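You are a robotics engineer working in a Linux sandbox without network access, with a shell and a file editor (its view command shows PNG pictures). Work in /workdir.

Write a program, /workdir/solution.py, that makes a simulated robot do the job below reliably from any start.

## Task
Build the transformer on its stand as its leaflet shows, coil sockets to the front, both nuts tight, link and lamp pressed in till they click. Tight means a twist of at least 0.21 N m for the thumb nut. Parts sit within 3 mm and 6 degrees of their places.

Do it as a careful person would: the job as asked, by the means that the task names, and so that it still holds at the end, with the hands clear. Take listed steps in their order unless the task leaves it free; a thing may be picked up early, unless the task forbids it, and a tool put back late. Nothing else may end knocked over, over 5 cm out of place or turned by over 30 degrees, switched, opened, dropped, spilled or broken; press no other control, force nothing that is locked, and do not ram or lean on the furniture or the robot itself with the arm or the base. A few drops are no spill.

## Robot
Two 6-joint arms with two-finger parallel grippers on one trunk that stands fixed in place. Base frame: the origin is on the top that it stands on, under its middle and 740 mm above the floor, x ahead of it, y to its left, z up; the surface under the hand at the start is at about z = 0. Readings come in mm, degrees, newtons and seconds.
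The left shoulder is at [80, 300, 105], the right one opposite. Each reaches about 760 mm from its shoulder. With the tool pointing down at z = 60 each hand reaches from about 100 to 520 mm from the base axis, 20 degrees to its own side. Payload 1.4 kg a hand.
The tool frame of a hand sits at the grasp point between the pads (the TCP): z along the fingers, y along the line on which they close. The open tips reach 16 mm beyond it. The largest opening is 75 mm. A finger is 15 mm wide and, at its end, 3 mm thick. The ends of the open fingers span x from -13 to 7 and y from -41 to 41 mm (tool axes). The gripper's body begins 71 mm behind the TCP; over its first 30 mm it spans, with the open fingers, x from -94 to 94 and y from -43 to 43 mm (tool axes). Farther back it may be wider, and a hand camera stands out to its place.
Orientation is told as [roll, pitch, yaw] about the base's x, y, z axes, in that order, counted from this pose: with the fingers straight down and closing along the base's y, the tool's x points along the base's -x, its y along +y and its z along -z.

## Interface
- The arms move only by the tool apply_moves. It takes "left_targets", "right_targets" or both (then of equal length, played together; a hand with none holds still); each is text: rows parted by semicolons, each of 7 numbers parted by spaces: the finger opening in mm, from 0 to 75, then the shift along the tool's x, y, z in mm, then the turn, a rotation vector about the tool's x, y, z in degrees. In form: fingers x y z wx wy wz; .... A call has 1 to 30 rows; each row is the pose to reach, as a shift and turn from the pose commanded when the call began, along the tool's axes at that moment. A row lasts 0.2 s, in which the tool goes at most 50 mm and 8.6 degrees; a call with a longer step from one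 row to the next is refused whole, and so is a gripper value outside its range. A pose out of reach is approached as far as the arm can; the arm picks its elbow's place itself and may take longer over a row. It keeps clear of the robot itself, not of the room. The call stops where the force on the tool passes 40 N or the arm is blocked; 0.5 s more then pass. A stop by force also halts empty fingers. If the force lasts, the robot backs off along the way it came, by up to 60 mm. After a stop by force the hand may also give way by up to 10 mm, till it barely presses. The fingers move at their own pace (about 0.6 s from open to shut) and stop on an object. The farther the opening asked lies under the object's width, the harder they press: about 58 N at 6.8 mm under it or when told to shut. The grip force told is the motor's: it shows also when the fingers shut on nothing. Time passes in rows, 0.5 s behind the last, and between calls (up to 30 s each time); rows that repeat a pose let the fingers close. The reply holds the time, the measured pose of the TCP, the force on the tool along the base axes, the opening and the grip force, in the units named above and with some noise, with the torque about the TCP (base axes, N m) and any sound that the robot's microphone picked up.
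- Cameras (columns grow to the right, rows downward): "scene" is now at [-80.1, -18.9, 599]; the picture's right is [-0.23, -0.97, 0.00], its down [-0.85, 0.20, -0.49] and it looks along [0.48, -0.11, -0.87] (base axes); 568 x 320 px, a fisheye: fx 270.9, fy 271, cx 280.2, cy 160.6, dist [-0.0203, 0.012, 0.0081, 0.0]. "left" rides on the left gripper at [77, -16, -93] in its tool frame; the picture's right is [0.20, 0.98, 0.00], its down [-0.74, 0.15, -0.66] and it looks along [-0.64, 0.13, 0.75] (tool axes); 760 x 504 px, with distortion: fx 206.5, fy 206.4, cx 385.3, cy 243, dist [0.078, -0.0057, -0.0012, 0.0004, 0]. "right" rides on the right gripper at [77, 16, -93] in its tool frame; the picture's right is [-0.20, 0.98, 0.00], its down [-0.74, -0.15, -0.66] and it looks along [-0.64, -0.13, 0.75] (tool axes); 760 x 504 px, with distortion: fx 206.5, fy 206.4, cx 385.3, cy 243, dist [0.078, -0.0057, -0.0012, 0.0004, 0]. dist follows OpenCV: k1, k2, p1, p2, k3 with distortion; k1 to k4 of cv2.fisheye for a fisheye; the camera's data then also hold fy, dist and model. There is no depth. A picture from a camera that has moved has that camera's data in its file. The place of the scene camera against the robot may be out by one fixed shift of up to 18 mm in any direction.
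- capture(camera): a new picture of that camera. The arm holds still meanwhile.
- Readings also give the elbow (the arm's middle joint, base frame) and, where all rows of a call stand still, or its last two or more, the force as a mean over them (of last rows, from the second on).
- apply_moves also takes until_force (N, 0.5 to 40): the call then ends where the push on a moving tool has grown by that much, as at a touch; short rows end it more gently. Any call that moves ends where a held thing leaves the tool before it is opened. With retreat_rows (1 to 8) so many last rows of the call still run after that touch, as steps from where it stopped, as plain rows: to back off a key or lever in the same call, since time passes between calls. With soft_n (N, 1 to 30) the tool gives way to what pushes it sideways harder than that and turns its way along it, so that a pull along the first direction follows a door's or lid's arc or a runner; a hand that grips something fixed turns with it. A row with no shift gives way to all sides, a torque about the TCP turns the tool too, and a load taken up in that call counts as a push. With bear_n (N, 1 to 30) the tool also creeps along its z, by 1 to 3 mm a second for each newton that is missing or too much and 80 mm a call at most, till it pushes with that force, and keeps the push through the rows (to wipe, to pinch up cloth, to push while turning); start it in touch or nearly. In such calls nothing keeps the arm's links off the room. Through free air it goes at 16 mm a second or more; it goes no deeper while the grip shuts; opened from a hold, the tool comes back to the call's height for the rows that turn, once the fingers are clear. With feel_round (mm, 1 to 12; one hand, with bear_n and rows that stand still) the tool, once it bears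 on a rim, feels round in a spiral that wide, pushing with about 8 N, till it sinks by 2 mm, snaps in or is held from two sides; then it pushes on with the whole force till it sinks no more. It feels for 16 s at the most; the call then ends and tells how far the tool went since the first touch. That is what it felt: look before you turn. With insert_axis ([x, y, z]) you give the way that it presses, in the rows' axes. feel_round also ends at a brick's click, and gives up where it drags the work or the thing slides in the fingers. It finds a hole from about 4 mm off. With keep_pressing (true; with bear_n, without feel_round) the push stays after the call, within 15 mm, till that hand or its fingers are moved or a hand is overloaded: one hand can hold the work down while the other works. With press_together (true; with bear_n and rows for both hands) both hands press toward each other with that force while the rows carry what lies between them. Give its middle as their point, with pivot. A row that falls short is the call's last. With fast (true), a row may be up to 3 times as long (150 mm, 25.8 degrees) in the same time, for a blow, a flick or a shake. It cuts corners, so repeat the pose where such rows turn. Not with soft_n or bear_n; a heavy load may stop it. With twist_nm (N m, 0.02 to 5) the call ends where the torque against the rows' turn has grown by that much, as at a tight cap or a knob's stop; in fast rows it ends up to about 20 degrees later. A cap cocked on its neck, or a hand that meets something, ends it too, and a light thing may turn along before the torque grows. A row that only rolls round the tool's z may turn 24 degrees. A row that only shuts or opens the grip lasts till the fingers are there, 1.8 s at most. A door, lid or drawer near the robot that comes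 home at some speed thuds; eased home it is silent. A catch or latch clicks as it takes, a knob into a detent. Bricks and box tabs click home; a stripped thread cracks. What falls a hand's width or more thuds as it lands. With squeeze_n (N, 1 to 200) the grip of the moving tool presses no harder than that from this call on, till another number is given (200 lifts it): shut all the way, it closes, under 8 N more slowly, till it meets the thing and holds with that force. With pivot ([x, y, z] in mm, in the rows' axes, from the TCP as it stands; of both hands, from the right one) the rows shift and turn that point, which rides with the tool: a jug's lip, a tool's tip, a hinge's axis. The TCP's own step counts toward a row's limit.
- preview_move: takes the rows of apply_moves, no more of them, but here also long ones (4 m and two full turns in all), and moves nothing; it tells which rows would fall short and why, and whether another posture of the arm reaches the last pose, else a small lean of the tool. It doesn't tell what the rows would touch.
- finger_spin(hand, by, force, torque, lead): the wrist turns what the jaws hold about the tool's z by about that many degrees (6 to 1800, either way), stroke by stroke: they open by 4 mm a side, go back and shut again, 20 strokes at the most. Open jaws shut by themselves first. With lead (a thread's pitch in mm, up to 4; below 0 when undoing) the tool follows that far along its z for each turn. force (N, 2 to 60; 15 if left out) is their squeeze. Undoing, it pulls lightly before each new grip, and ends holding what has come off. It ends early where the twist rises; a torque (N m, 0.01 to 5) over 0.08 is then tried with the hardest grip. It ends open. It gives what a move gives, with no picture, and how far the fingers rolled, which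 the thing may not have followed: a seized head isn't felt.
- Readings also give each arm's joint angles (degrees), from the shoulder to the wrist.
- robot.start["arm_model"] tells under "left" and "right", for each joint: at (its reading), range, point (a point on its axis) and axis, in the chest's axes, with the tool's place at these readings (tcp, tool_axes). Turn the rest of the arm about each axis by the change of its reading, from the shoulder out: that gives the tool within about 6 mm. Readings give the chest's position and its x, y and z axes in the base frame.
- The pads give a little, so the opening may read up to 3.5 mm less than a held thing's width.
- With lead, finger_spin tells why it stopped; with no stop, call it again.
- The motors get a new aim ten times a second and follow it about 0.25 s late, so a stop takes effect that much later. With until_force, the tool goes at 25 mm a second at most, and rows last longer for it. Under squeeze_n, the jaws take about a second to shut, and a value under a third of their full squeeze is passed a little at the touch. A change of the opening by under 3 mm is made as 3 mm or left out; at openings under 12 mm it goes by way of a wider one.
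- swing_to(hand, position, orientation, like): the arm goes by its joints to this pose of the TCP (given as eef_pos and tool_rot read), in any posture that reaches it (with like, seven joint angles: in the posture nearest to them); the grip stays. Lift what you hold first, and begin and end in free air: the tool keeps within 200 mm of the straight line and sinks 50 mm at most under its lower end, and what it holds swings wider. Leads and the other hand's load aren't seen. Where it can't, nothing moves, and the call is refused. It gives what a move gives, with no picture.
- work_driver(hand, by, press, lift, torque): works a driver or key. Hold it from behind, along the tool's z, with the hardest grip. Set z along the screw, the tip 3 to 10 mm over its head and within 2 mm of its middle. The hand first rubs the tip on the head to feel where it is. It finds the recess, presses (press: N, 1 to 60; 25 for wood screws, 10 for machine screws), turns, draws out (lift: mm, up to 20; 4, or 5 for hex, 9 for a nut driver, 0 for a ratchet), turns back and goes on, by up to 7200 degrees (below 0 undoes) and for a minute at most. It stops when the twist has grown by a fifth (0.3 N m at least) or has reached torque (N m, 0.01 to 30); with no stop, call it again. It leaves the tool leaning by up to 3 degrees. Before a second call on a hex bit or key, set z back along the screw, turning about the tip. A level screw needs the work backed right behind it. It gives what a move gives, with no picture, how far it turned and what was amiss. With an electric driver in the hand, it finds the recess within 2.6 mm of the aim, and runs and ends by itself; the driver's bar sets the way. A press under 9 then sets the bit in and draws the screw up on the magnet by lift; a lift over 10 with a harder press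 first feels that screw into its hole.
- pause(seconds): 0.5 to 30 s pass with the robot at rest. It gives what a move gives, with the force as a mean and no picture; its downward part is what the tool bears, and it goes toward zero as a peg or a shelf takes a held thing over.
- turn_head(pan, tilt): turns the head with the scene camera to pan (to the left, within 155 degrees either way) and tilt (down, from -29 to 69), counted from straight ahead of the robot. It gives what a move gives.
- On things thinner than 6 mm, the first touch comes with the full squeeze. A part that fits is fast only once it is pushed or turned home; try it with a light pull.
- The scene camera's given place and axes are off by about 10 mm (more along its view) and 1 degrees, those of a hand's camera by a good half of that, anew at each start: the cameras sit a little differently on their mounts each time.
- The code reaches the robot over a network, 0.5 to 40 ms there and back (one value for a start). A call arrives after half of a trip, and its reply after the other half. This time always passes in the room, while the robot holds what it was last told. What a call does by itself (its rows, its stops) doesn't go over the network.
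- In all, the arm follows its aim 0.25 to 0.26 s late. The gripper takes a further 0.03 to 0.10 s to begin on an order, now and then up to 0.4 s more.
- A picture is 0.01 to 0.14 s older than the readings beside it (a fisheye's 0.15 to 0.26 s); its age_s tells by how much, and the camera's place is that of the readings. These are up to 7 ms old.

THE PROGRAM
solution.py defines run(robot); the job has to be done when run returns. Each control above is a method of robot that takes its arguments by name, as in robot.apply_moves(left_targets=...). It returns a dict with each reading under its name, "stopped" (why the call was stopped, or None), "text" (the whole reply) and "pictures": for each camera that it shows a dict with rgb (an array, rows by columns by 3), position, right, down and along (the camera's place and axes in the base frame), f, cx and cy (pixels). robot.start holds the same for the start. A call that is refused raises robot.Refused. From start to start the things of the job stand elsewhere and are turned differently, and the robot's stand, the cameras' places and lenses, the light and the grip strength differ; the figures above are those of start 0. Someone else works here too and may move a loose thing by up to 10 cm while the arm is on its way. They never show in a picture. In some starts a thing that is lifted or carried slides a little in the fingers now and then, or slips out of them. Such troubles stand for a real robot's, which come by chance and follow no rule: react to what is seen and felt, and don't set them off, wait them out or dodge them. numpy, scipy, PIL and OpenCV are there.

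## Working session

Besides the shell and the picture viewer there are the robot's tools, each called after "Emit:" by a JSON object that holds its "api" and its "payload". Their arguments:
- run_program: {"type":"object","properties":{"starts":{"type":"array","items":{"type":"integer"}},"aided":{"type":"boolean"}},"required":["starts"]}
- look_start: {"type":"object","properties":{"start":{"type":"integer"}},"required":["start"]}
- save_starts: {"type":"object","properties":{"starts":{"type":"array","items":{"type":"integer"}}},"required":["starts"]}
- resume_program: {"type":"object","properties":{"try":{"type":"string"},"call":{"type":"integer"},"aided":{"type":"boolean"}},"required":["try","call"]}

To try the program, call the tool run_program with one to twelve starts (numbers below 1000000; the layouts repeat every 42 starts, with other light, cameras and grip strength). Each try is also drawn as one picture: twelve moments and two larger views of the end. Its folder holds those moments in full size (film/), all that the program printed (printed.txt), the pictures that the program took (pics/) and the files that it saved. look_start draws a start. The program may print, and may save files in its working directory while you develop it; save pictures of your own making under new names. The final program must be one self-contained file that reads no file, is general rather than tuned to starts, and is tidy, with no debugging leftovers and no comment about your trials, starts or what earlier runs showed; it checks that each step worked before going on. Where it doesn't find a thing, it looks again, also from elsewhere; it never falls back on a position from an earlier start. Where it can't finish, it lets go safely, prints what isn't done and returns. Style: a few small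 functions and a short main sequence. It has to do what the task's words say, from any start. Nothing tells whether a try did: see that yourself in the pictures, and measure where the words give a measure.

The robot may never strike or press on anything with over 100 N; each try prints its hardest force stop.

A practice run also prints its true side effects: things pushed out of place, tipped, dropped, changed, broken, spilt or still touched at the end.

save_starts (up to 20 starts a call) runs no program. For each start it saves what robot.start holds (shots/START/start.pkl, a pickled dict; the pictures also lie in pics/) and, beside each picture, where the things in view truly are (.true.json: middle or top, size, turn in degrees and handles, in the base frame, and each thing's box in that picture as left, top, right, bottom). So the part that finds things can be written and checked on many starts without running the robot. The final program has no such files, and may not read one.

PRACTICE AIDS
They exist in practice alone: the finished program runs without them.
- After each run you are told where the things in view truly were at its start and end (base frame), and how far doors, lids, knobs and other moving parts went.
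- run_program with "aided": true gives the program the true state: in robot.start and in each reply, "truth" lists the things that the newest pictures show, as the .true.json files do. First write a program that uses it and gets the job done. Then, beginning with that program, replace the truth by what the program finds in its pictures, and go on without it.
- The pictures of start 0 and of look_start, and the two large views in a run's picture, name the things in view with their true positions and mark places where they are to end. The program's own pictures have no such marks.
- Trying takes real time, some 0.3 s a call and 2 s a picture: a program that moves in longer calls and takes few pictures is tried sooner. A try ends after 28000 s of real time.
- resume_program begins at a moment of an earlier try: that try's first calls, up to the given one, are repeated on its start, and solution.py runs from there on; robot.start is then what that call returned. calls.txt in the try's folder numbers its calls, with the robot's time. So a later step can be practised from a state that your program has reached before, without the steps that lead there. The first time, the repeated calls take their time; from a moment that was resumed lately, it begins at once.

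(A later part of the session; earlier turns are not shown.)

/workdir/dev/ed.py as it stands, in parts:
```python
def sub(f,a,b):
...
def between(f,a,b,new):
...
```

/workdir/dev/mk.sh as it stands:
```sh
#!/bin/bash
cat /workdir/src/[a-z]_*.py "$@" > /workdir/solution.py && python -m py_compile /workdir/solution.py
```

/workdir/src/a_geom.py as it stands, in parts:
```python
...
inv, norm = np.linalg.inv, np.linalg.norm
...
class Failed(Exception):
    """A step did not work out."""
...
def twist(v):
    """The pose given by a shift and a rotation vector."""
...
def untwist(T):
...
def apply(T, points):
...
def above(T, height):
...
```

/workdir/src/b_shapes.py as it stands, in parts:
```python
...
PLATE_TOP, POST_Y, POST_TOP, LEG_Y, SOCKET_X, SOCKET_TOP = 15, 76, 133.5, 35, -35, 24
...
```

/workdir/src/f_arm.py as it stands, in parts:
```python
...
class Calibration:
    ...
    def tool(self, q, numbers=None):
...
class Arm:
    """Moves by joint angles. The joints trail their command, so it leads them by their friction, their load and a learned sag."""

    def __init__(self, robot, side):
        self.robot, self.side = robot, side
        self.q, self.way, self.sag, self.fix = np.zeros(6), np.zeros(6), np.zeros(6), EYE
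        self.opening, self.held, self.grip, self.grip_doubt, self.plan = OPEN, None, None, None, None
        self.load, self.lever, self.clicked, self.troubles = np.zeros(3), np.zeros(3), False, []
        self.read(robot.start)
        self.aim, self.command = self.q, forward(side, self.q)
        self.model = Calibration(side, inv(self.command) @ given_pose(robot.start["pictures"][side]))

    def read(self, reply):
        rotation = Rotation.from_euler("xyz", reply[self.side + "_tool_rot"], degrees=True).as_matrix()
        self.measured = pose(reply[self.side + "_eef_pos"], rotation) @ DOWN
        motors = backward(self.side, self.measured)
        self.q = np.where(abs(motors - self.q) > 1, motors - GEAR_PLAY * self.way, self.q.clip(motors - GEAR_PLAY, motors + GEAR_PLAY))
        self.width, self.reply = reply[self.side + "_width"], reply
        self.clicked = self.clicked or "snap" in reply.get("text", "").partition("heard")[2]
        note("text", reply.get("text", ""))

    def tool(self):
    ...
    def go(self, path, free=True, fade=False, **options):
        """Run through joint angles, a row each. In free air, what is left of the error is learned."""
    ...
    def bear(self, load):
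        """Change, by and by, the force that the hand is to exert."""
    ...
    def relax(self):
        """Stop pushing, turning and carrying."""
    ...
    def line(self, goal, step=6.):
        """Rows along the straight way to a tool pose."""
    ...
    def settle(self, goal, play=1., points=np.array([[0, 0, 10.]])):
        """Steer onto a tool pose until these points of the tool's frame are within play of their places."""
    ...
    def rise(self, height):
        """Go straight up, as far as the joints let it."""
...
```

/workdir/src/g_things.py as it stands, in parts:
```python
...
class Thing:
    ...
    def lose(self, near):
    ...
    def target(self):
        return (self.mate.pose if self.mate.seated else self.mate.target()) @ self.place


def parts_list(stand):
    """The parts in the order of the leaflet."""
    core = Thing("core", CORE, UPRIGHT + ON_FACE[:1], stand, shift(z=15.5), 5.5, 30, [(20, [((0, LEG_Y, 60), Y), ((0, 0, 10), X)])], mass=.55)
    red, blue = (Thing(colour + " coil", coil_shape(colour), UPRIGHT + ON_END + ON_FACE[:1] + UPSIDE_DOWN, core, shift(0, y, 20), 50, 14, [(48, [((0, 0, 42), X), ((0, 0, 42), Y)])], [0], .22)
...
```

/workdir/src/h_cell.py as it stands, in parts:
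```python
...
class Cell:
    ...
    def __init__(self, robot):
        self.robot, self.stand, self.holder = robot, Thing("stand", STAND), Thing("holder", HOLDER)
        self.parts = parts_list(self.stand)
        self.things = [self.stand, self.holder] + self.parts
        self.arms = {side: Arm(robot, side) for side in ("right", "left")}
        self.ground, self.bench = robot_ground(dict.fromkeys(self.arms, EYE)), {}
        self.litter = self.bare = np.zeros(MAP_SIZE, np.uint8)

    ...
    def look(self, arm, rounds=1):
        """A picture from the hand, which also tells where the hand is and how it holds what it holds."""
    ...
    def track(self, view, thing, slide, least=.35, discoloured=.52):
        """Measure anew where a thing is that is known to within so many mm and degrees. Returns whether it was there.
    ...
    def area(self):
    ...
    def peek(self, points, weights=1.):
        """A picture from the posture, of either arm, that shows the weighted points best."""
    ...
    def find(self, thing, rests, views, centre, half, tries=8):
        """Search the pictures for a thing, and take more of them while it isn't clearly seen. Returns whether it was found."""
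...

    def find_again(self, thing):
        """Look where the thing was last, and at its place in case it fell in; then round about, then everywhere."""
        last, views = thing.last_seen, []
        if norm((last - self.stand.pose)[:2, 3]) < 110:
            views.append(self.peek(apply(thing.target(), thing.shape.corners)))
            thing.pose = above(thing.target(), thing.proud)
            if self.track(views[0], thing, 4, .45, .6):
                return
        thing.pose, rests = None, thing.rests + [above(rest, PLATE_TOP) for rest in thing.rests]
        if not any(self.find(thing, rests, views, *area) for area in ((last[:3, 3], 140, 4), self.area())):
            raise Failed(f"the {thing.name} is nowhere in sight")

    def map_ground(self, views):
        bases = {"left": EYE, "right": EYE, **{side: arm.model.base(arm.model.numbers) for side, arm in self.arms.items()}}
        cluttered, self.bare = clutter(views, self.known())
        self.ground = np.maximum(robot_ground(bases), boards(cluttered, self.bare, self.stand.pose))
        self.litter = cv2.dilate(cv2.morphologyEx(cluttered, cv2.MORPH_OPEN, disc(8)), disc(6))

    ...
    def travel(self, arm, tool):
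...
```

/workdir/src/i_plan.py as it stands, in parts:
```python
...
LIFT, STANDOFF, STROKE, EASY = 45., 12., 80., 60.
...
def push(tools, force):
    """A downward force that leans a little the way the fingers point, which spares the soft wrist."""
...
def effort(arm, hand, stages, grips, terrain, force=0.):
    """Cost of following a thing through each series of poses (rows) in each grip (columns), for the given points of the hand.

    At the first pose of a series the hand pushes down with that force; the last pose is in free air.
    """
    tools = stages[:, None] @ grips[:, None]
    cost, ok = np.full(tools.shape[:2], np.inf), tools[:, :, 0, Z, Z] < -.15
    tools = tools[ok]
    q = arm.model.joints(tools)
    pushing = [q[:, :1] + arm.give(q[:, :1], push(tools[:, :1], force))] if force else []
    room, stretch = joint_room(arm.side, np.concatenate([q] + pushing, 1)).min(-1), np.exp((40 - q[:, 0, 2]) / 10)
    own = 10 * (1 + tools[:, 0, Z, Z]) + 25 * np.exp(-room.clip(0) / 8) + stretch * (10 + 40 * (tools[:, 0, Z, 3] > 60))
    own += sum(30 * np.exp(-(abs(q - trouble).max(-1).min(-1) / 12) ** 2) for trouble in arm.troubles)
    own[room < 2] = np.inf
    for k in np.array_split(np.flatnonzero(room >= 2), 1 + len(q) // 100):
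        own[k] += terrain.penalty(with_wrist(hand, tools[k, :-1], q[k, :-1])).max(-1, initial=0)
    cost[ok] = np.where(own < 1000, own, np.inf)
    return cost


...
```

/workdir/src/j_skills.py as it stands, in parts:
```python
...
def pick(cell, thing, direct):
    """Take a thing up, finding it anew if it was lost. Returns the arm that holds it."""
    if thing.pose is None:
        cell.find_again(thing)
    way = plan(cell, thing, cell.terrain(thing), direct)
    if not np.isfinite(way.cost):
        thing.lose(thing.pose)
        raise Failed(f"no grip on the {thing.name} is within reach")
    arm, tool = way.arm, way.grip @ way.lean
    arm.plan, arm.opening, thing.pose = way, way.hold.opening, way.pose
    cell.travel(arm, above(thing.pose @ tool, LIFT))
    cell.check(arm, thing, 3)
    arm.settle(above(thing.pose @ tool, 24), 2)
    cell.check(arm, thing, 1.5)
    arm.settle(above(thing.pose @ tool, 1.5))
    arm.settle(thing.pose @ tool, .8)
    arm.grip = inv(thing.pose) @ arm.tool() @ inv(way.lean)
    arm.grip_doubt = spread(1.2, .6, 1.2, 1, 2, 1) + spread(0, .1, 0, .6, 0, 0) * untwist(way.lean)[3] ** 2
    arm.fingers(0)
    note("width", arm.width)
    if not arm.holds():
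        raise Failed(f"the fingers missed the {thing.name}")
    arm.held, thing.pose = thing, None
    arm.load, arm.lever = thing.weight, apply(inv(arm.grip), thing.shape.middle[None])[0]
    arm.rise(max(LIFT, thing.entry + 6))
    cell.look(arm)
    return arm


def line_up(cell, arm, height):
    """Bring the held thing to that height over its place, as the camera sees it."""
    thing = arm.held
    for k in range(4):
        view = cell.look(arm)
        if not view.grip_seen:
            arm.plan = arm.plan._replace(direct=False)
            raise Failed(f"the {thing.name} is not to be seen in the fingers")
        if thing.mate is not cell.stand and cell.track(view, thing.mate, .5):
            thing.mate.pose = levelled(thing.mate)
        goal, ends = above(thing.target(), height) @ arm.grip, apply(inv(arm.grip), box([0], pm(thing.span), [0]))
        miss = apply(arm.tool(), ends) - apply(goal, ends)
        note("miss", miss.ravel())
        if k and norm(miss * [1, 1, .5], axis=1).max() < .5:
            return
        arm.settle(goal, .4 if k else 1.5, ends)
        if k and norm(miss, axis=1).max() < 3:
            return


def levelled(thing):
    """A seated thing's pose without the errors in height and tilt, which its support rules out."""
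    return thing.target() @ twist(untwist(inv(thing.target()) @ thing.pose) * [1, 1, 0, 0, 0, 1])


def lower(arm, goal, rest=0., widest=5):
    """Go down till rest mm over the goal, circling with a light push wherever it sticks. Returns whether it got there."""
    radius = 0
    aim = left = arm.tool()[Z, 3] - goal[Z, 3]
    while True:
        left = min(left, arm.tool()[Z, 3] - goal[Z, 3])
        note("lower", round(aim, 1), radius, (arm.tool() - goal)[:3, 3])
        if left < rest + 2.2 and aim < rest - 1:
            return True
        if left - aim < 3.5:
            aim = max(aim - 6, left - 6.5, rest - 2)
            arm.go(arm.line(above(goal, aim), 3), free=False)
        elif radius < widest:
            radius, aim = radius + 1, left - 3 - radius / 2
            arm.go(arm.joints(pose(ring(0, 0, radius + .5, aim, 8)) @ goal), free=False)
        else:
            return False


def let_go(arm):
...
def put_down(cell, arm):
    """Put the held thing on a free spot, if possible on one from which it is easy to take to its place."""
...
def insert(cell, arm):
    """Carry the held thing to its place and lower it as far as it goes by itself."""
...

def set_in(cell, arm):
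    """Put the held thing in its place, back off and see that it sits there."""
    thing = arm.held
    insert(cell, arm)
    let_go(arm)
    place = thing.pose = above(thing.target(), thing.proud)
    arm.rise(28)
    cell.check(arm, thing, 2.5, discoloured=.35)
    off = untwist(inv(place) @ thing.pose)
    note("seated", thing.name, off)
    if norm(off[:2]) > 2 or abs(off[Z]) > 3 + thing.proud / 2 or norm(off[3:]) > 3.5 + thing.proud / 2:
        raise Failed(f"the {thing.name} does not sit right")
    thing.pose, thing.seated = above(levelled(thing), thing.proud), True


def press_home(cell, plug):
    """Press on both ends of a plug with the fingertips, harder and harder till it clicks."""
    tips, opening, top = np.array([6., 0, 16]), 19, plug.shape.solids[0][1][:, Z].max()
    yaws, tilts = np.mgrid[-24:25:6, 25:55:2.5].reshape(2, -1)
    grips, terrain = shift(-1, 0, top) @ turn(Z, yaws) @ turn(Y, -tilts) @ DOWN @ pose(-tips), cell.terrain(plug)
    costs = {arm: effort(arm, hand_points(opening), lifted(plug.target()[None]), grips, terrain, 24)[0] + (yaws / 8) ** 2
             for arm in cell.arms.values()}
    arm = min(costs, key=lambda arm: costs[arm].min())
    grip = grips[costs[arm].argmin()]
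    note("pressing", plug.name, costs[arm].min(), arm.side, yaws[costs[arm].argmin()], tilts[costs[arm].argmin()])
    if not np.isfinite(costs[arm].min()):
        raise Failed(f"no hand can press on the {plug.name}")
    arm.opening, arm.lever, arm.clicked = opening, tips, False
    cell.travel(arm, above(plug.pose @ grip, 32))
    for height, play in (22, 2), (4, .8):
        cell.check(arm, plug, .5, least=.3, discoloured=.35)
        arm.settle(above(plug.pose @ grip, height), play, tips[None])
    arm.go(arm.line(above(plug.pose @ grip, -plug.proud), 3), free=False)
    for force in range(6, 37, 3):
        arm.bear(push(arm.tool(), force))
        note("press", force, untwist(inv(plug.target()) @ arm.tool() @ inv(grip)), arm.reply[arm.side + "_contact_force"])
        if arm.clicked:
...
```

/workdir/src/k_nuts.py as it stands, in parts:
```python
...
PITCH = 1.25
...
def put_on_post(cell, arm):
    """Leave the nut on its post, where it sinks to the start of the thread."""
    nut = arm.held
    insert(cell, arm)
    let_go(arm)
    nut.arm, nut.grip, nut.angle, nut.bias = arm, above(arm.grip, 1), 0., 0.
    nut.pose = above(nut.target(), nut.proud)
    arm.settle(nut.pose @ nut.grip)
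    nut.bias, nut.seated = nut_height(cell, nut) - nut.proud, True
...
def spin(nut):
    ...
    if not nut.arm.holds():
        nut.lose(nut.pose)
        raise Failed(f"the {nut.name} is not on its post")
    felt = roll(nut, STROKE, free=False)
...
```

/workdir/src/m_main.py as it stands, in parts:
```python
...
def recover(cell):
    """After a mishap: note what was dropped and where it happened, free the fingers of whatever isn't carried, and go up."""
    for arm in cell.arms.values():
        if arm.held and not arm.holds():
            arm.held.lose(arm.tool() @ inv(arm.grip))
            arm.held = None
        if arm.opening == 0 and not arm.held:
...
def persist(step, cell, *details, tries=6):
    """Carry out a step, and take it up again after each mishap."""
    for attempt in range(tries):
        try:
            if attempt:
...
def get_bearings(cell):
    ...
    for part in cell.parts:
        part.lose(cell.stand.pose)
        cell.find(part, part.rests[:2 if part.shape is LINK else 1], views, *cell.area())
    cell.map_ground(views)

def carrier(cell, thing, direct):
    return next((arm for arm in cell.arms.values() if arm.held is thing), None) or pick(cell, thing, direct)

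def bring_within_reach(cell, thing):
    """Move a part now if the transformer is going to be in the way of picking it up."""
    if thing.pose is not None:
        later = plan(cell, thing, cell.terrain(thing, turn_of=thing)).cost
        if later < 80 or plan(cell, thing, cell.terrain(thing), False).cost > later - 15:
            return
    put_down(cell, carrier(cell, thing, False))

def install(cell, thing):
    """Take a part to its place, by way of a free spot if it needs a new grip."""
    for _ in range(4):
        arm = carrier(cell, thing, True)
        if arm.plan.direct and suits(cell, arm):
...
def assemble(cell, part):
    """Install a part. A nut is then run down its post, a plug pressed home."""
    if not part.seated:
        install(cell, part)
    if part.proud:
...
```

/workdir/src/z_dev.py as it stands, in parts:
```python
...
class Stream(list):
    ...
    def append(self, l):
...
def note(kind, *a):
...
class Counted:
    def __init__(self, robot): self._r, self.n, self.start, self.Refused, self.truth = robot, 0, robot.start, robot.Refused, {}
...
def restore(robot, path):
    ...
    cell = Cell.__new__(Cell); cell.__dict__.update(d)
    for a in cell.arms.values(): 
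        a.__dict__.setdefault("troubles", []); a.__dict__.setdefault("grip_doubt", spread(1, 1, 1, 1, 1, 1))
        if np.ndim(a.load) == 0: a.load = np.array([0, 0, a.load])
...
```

```bash
cd /workdir; cat dev/ed.py; cat > /tmp/e1.py <<'EOF'
exec(open('/workdir/dev/ed.py').read())
between('h_cell','    def find_again(self, thing):','    def map_ground','''    def in_place(self, view, thing, **shares):
        """Whether a picture shows the thing sitting in its place. If it is not even near it, it is lost."""
        place = thing.pose = above(thing.target(), thing.proud)
        if self.track(view, thing, 2.5, **shares):
            off = untwist(inv(place) @ thing.pose)
            note("seated", thing.name, off)
            thing.seated = max(norm(off[:2]) / 2, abs(off[Z]) / 3, norm(off[3:]) / 3.5) < 1 + thing.proud / 4
            if thing.seated:
                thing.pose = above(place, np.clip(off[Z], -thing.proud, 0)) if thing.proud else thing.levelled()
        else:
            thing.lose(place)
        return thing.seated

    def holding(self, thing):
        return next((arm for arm in self.arms.values() if arm.held is thing), None)

    def find_if_lost(self, thing):
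        """Look at the thing's place if it may have fallen in, then round where it was last, then everywhere."""
        last, views, areas = thing.last_seen, [], [self.area()]
        if thing.pose is not None or self.holding(thing):
            return
        if last is not None:
            areas.insert(0, (last[:3, 3], 140, 4))
            if thing.mate.seated and norm((last - thing.target())[:2, 3]) < 30:
                views.append(self.peek(apply(thing.target(), thing.shape.corners)))
                self.in_place(views[0], thing, least=.42, discoloured=.55)
        rests = thing.rests + [above(rest, PLATE_TOP) for rest in thing.rests]
        if thing.pose is None and not any(self.find(thing, rests, views, *area) for area in areas):
            raise Failed(f"the {thing.name} is nowhere in sight")

''')
sub('g_things','''        return (self.mate.pose if self.mate.seated else self.mate.target()) @ self.place
''','''        return (self.mate.pose if self.mate.seated else self.mate.target()) @ self.place

    def levelled(self):
        """Its pose when seated, without the errors in height and tilt, which its support rules out."""
        return self.target() @ twist(untwist(inv(self.target()) @ self.pose) * [1, 1, 0, 0, 0, 1])
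''')
between('j_skills','def levelled(thing):','def lower(','')
sub('j_skills','thing.mate.pose = levelled(thing.mate)','thing.mate.pose = thing.mate.levelled()')
sub('j_skills','''    """Take a thing up, finding it anew if it was lost. Returns the arm that holds it."""
    if thing.pose is None:
        cell.find_again(thing)
''','''    """Take a thing up. Returns the arm that holds it."""
''')
sub('j_skills','''    arm.rise(max(LIFT, thing.entry + 6))
    cell.look(arm)
''','''    arm.rise(max(LIFT, thing.entry + 6))
    cell.look(arm)
    cell.snaps.clear()
''')
between('j_skills','def set_in(cell, arm):','def press_home','''def set_in(cell, arm):
    """Put the held thing in its place, back off and see that it sits there."""
    thing = arm.held
    insert(cell, arm)
    let_go(arm)
    thing.pose = above(thing.target(), thing.proud)
    arm.rise(28)
    if not cell.in_place(cell.look(arm), thing, discoloured=.35):
        raise Failed(f"the {thing.name} is not seen to sit in its place")


''')
s=open('/workdir/src/j_skills.py').read()
i=s.index('    arm.opening, arm.lever, arm.clicked')
s=s[:i]+'''    arm.opening, arm.lever, goal = opening, tips, plug.target() @ grip
    cell.travel(arm, above(goal, 35))
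    for height, play in (25, 2), (7, .8):
        cell.look(arm)
        arm.settle(above(goal, height), play, tips[None])
    arm.go(arm.line(goal, 3), free=False)
    for force in range(6, 37, 3):
        if not cell.snaps and (arm.tool() - goal)[Z, 3] > -4 - force / 3:
            arm.bear(push(arm.tool(), force))
            note("press", force, untwist(inv(plug.target()) @ arm.tool() @ inv(grip)), arm.reply[arm.side + "_contact_force"])
    arm.relax()
    arm.rise(35)
    if not cell.snaps:
        plug.lose(plug.pose)
        raise Failed(f"the {plug.name} does not click")
    plug.pose = plug.target()
'''
open('/workdir/src/j_skills.py','w').write(s)
sub('f_arm','''    def __init__(self, robot, side):
        self.robot, self.side = robot, side
''','''    def __init__(self, robot, side, snaps):
        self.robot, self.side, self.snaps = robot, side, snaps
''')
sub('f_arm','self.load, self.lever, self.clicked, self.troubles = np.zeros(3), np.zeros(3), False, []','self.load, self.lever, self.troubles = np.zeros(3), np.zeros(3), []')
sub('f_arm','''        self.clicked = self.clicked or "snap" in reply.get("text", "").partition("heard")[2]
''','''        if "snap" in reply.get("text", "").partition("heard")[2]:
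            self.snaps.append(reply["clock"])
''')
sub('h_cell','''        self.arms = {side: Arm(robot, side) for side in ("right", "left")}
''','''        self.snaps = []
        self.arms = {side: Arm(robot, side, self.snaps) for side in ("right", "left")}
''')
sub('i_plan','own += sum(30 * np.exp','own += sum(14 * np.exp')
sub('m_main','''        part.lose(cell.stand.pose)
''','')
between('m_main','def carrier(','def bring_within_reach','')
sub('m_main','''    if thing.pose is not None:
        later =''','''    cell.find_if_lost(thing)
    if thing.pose is not None:
        later =''')
sub('m_main','put_down(cell, carrier(cell, thing, False))','put_down(cell, cell.holding(thing) or pick(cell, thing, False))')
sub('m_main','arm = carrier(cell, thing, True)','arm = cell.holding(thing) or pick(cell, thing, True)')
sub('m_main','''    if not part.seated:
        install(cell, part)''','''    cell.find_if_lost(part)
    if not part.seated:
        install(cell, part)''')
sub('m_main','''    for attempt in range(tries):
        try:''','''    for arm in cell.arms.values():
        arm.troubles.clear()
    for attempt in range(tries):
        try:''')
sub('k_nuts','''    nut = arm.held
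    insert(cell, arm)
    let_go(arm)
    nut.arm, nut.grip, nut.angle, nut.bias = arm, above(arm.grip, 1), 0., 0.
    nut.pose = above(nut.target(), nut.proud)
''','''    nut = arm.held
    nut.arm, nut.grip, nut.angle, nut.bias = arm, above(arm.grip, 1), 0., 0.
    insert(cell, arm)
    let_go(arm)
    nut.grip, nut.pose = above(arm.grip, 1), above(nut.target(), nut.proud)
''')
sub('k_nuts','''        nut.lose(nut.pose)
        raise Failed(f"the {nut.name} is not on its post")''','''        if (nut.pose - nut.target())[Z, 3] > nut.proud - PITCH:
            nut.lose(nut.pose)
        raise Failed(f"the fingers missed the {nut.name}")''')
sub('z_dev','''    for a in cell.arms.values(): 
''','''    cell.__dict__.setdefault("snaps", [])
    for a in cell.arms.values(): 
        a.snaps = cell.snaps
''')
EOF
python /tmp/e1.py && dev/mk.sh dev/x1.py; cat dev/resume.txt
```

```text
def sub(f,a,b):
    f='/workdir/src/'+f; s=open(f).read(); assert s.count(a)==1,(f,s.count(a),a); open(f,'w').write(s.replace(a,b))
def between(f,a,b,new):
    f='/workdir/src/'+f; s=open(f).read(); i=s.index(a); j=s.index(b,i) if b else len(s); open(f,'w').write(s[:i]+new+s[j:])
/workdir/runs/020_start36/ck_tight.pklTraceback (most recent call last):
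  File "/tmp/e1.py", line 2, in <module>
    between('h_cell','    def find_again(self, thing):','    def map_ground','''    def in_place(self, view, thing, **shares):
    ~~~~~~~^^^^^^^^^^^^^^^^^^^^^^^^^^^^^^^^^^^^^^^^^^^^^^^^^^^^^^^^^^^^^^^^^^^^^^^^^^^^^^^^^^^^^^^^^^^^^^^^^^^^^^^^^^^^^^^^^^^
            """Whether a picture shows the thing sitting in its place. If it is not even near it, it is lost."""
            ^^^^^^^^^^^^^^^^^^^^^^^^^^^^^^^^^^^^^^^^^^^^^^^^^^^^^^^^^^^^^^^^^^^^^^^^^^^^^^^^^^^^^^^^^^^^^^^^^^^^
    ...<27 lines>...
    
    
    ''')
    ^^^^
  File "<string>", line 4, in between
FileNotFoundError: [Errno 2] No such file or directory: '/workdir/src/h_cell'
```

```bash
cd /workdir; sed -i "s|f='/workdir/src/'+f;|f='/workdir/src/'+f.removesuffix('.py')+'.py';|" dev/ed.py; python /tmp/e1.py && dev/mk.sh dev/x1.py; cat dev/resume.txt
```

```text
/workdir/runs/020_start36/ck_tight.pkl
```

Emit:
{"api": "resume_program", "payload": {"try": "020_start36", "call": 608, "aided": true}}

```text
start 36: the program ran to its end; ended at 1154 s after 116 calls; force stops 0; side effects: none; picture: runs/024_start36/film.png
truly, at the start (base frame, mm): iron core middle [414.0, -4.0, 35.0], turned -175.0 degrees; red coil middle [187.0, -333.0, 23.0], turned -77.0 degrees; blue coil middle [257.0, -53.0, 23.0], turned 84.0 degrees; iron yoke middle [474.0, -418.0, 10.0], turned -140.0 degrees; clamp bar middle [473.0, -188.0, 6.0], turned -100.0 degrees; thumb nut middle [357.0, -123.0, 8.0], turned 96.0 degrees; thumb nut middle [279.0, -455.0, 8.0], turned 153.0 degrees; yellow bridging link middle [348.0, -440.0, 24.0], turned -77.0 degrees; white lamp block middle [95.0, -445.0, 8.0], turned -151.0 degrees; five keycap middle [235.0, -641.0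, 7.0], turned -114.0 degrees; three keycap middle [234.0, -694.0, 7.0], turned -67.0 degrees; minus keycap middle [288.0, -638.0, 7.0], turned -70.0 degrees; equals keycap middle [288.0, -696.0, 7.0], turned -62.0 degrees; seven keycap middle [337.0, -638.0, 7.0], turned -69.0 degrees; red patch lead middle [368.0, 145.0, 3.0]; six keycap middle [338.0, -696.0, 7.0], turned -94.0 degrees
truly, at the end (base frame, mm): iron core middle [335.0, -270.0, 51.0], turned 90.0 degrees; red coil middle [324.0, -235.0, 59.0], turned -90.0 degrees; blue coil middle [324.0, -305.0, 59.0], turned -90.0 degrees; iron yoke middle [336.0, -270.0, 96.0], turned -90.0 degrees; clamp bar middle [336.0, -270.0, 112.0], turned -90.0 degrees; thumb nut middle [335.0, -346.0, 125.0], turned 80.0 degrees; thumb nut middle [335.0, -194.0, 125.0], turned 172.0 degrees; yellow bridging link middle [300.0, -235.0, 63.0], turned -91.0 degrees; white lamp block middle [299.0, -305.0, 70.0], turned 92.0 degrees; five keycap middle [235.0, -641.0, 7.0], turned -114.0 degrees; minus keycap middle [288.0, -638.0, 7.0], turned -70.0 degrees; small beech holder middle [353.0, -469.0, 10.0], turned -76.0 degrees; three keycap middle [234.0, -694.0, 7.0], turned -67.0 degrees; seven keycap middle [337.0, -638.0, 7.0], turned -69.0 degrees; equals keycap middle [288.0, -696.0, 7.0], turned -62.0 degrees; six keycap middle [338.0, -696.0, 7.0], turned -94.0 degrees
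DONE
link[-3.7 0.7 -0.6] lamp[ 0.4 -1.6 -2.2] [0, 0]
cpu 49 rss 351
```

```bash
cd /workdir; grep -v "^settle" runs/024_start36/notes.txt | cut -c1-200 | head -120
```

```text
plan link 28.0 right 0 [  0.     1.     0.     0.71   0.    -0.71 -10.25   0.    36.25] 0.0 True
look 0 right 0.52 447 fix [0.32 0.1  0.18]
track link 0.61 32 0.88 [ 1.06  0.61 -0.14 -0.05 -0.02 -0.49]
look 1 right 0.41 356 fix [0.33 0.07 0.18]
track link 0.56 29 0.74 [ 0.81 -0.12  0.24 -0.13  0.2  -0.02]
width 29.0
grip 0.55 [ 0.35  0.04 -0.03 -0.07 -0.02  0.06]
look 2 right 0.51 443 fix [ 0.47  0.83 -0.33]
suits 15.165159111351453
grip 0.63 [ 0.2   0.17  0.15 -0.09 -0.43 -0.  ]
look 3 right 0.57 632 fix [ 0.04  0.36 -0.05]
track red coil 0.55 104 0.7 [-0.17 -0.42 -0.02 -0.19 -0.13  0.28]
miss [-0.22  0.88  6.79 -0.18  0.88  6.74]
grip 0.56 [-0.68  0.1  -1.17 -0.04  0.08  0.02]
look 4 right 0.60 656 fix [-0.04  0.09 -0.1 ]
track red coil 0.66 96 0.75 [-0.1  -0.14 -0.01 -0.26 -0.06  0.08]
miss [-0.76 -0.69  1.32 -0.67 -0.69  1.28]
lower 19.9 0 [-0.17  0.02 19.94]
lower 13.9 0 [ 0.48 -0.36 13.04]
lower 7.9 0 [1.41 0.2  7.55]
lower 2 0 [1.03 0.01 2.05]
inserted link 0
look 5 right 0.62 727 fix [-0.07  0.19 -0.09]
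track link 0.75 39 0.61 [-3.72  0.67 -0.63 -0.16 -0.21  0.34]
seated link [-3.72  0.67 -0.63 -0.16 -0.21  0.34]
pressing link 19.378477338086114 right -18.0 40.0
look 6 right 0.58 707 fix [-0.14  0.24 -0.09]
look 7 right 0.59 683 fix [-0.28  0.03 -0.01]
press 6 [-0.24 -0.34  1.44 -0.2  -0.41  0.24] [1.6, 0.9, 6.4]
press 9 [-0.82  0.24  0.85 -0.1  -0.34  0.62] [-0.6, 0.3, 7.2]
press 12 [-1.01  0.62 -0.16 -0.11 -0.13  0.72] [-0.7, 0.2, 11.4]
press 15 [-1.71  0.14 -2.18 -0.21  0.31  0.82] [-1.3, 1.9, 10.4]
press 18 [-2.62 -0.66 -3.21 -0.37  0.57  0.61] [0.2, 0.2, 14.6]
said ['heard: snap']
press 21 [-3.19 -0.82 -4.62 -0.34  0.67  0.5 ] [-0.3, -0.2, 17.6]
ck link 653
plan lamp 54.0 right 0 [ 0.    1.    0.   -0.97  0.    0.26 12.07  0.   19.26] 0.0 False
look 8 right 0.45 60 fix [0. 0. 0.]
track lamp 0.76 94 0.74 [-0.17  0.28  1.68 -0.25 -0.13  0.08]
look 9 right 0.40 33 fix [0. 0. 0.]
track lamp 0.7 92 0.75 [-0.05 -0.13 -0.14 -0.08 -0.17  0.05]
width 29.0
grip 0.7 [-0.31 -0.11 -0.53  0.16 -0.57 -0.15]
look 10 right 0.45 60 fix [0. 0. 0.]
grip 0.63 [-0.04 -0.07  0.   -0.01  0.41  0.13]
look 11 right 0.55 74 fix [0.27 0.12 0.03]
lower 7.5 0 [ 0.11 -1.6   7.47]
lower 1.5 0 [-0.49  0.18  1.06]
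lower -2.0 0 [-0.3  -0.05 -1.54]
look 12 right 0.62 67 fix [0.02 0.09 0.02]
track lamp 0.68 89 0.33 [ 0.04 -0.3  -0.06  0.02 -0.15 -0.08]
plan lamp 43.0 right 0 [  0.     1.    -0.     0.92  -0.    -0.38 -11.55   0.    27.28] 0.0 True
look 13 right 0.69 123 fix [0.28 0.01 0.16]
track lamp 0.83 109 0.92 [ 0.04 -1.17  0.43  0.64  0.04 -0.19]
look 14 right 0.70 145 fix [0.3  0.02 0.16]
track lamp 0.81 110 0.93 [ 0.05  0.13 -0.13 -0.2  -0.   -0.03]
width 29.0
grip 0.66 [-0.33 -0.15 -0.48  0.12 -0.69  0.1 ]
look 15 right 0.77 149 fix [0.35 0.83 0.04]
suits 28.13818717250114
grip 0.67 [ 0.75 -0.07  0.81  0.    0.44 -0.01]
look 16 right 0.51 561 fix [ 0.95 -0.21  2.28]
track blue coil 0.51 84 0.61 [ 0.07  0.48 -0.    0.27  0.09 -0.39]
miss [ 1.44 -2.   10.92  1.39 -2.   10.99]
grip 0.7 [ 0.08 -0.01 -0.05  0.04  0.36 -0.07]
look 17 right 0.52 555 fix [0.6  1.09 2.06]
track blue coil 0.54 58 0.45 [-0.05  0.27 -0.02  0.06 -0.17 -0.18]
miss [ 0.21  0.61 -0.73  0.08  0.61 -0.83]
lower 13.4 0 [ 0.18 -1.12 13.36]
lower 7.4 0 [ 0.53  0.76 11.84]
lower 8.8 1 [ 1.15 -0.01  9.26]
lower 2.8 1 [1.01 0.44 7.2 ]
lower 3.7 2 [1.34 0.56 4.44]
lower 2 2 [0.56 0.54 4.21]
inserted lamp 0
look 18 right 0.50 532 fix [0.7  0.66 1.66]
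track lamp 0.5 43 0.36 [ 0.42 -1.6  -2.21  0.36 -0.26  0.86]
seated lamp [ 0.42 -1.6  -2.21  0.36 -0.26  0.86]
pressing lamp 64.831701263204 right -24.0 40.0
look 19 right 0.53 627 fix [-0.11  0.33 -0.19]
look 20 right 0.51 606 fix [-0.14 -0.43 -0.18]
press 6 [-1.16  0.91  0.53  0.11 -0.2   0.47] [1.7, 0.8, 5.9]
press 9 [-1.43  1.24 -0.7   0.15  0.12  0.4 ] [-2.7, -3.1, 5.6]
press 12 [-2.01  1.7  -1.19  0.22  0.09  0.46] [0.2, -0.6, 9.5]
press 15 [-2.56  2.44 -3.33  0.28  0.61  0.53] [1.1, -0.5, 11.4]
press 18 [-3.9   2.79 -4.64  0.42  0.77  0.52] [-0.5, -1.4, 13.5]
said ['heard: snap']
press 21 [-4.7   2.66 -6.05  0.39  0.89  0.58] [0.8, 0.0, 16.3]
ck lamp 722
```

View /workdir/runs/024_start36/film.png

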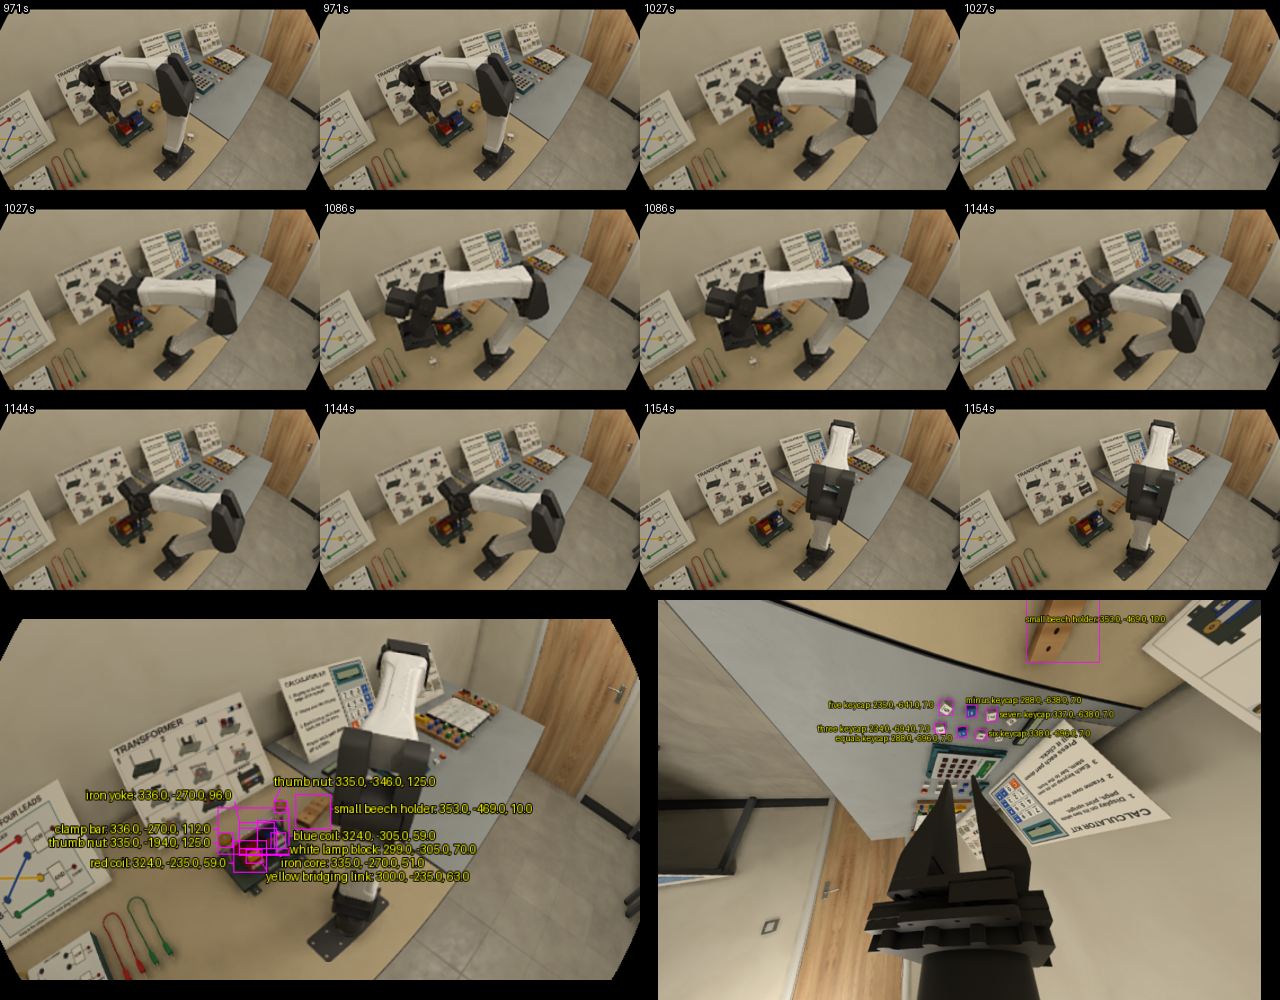

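```bash
cd /workdir; python - <<'EOF'
exec(open('/workdir/dev/ed.py').read())
sub('h_cell','< 1 + thing.proud / 4','< 1 + thing.proud / 2')
EOF
dev/mk.sh dev/x1.py
```

```text
(no output)
```

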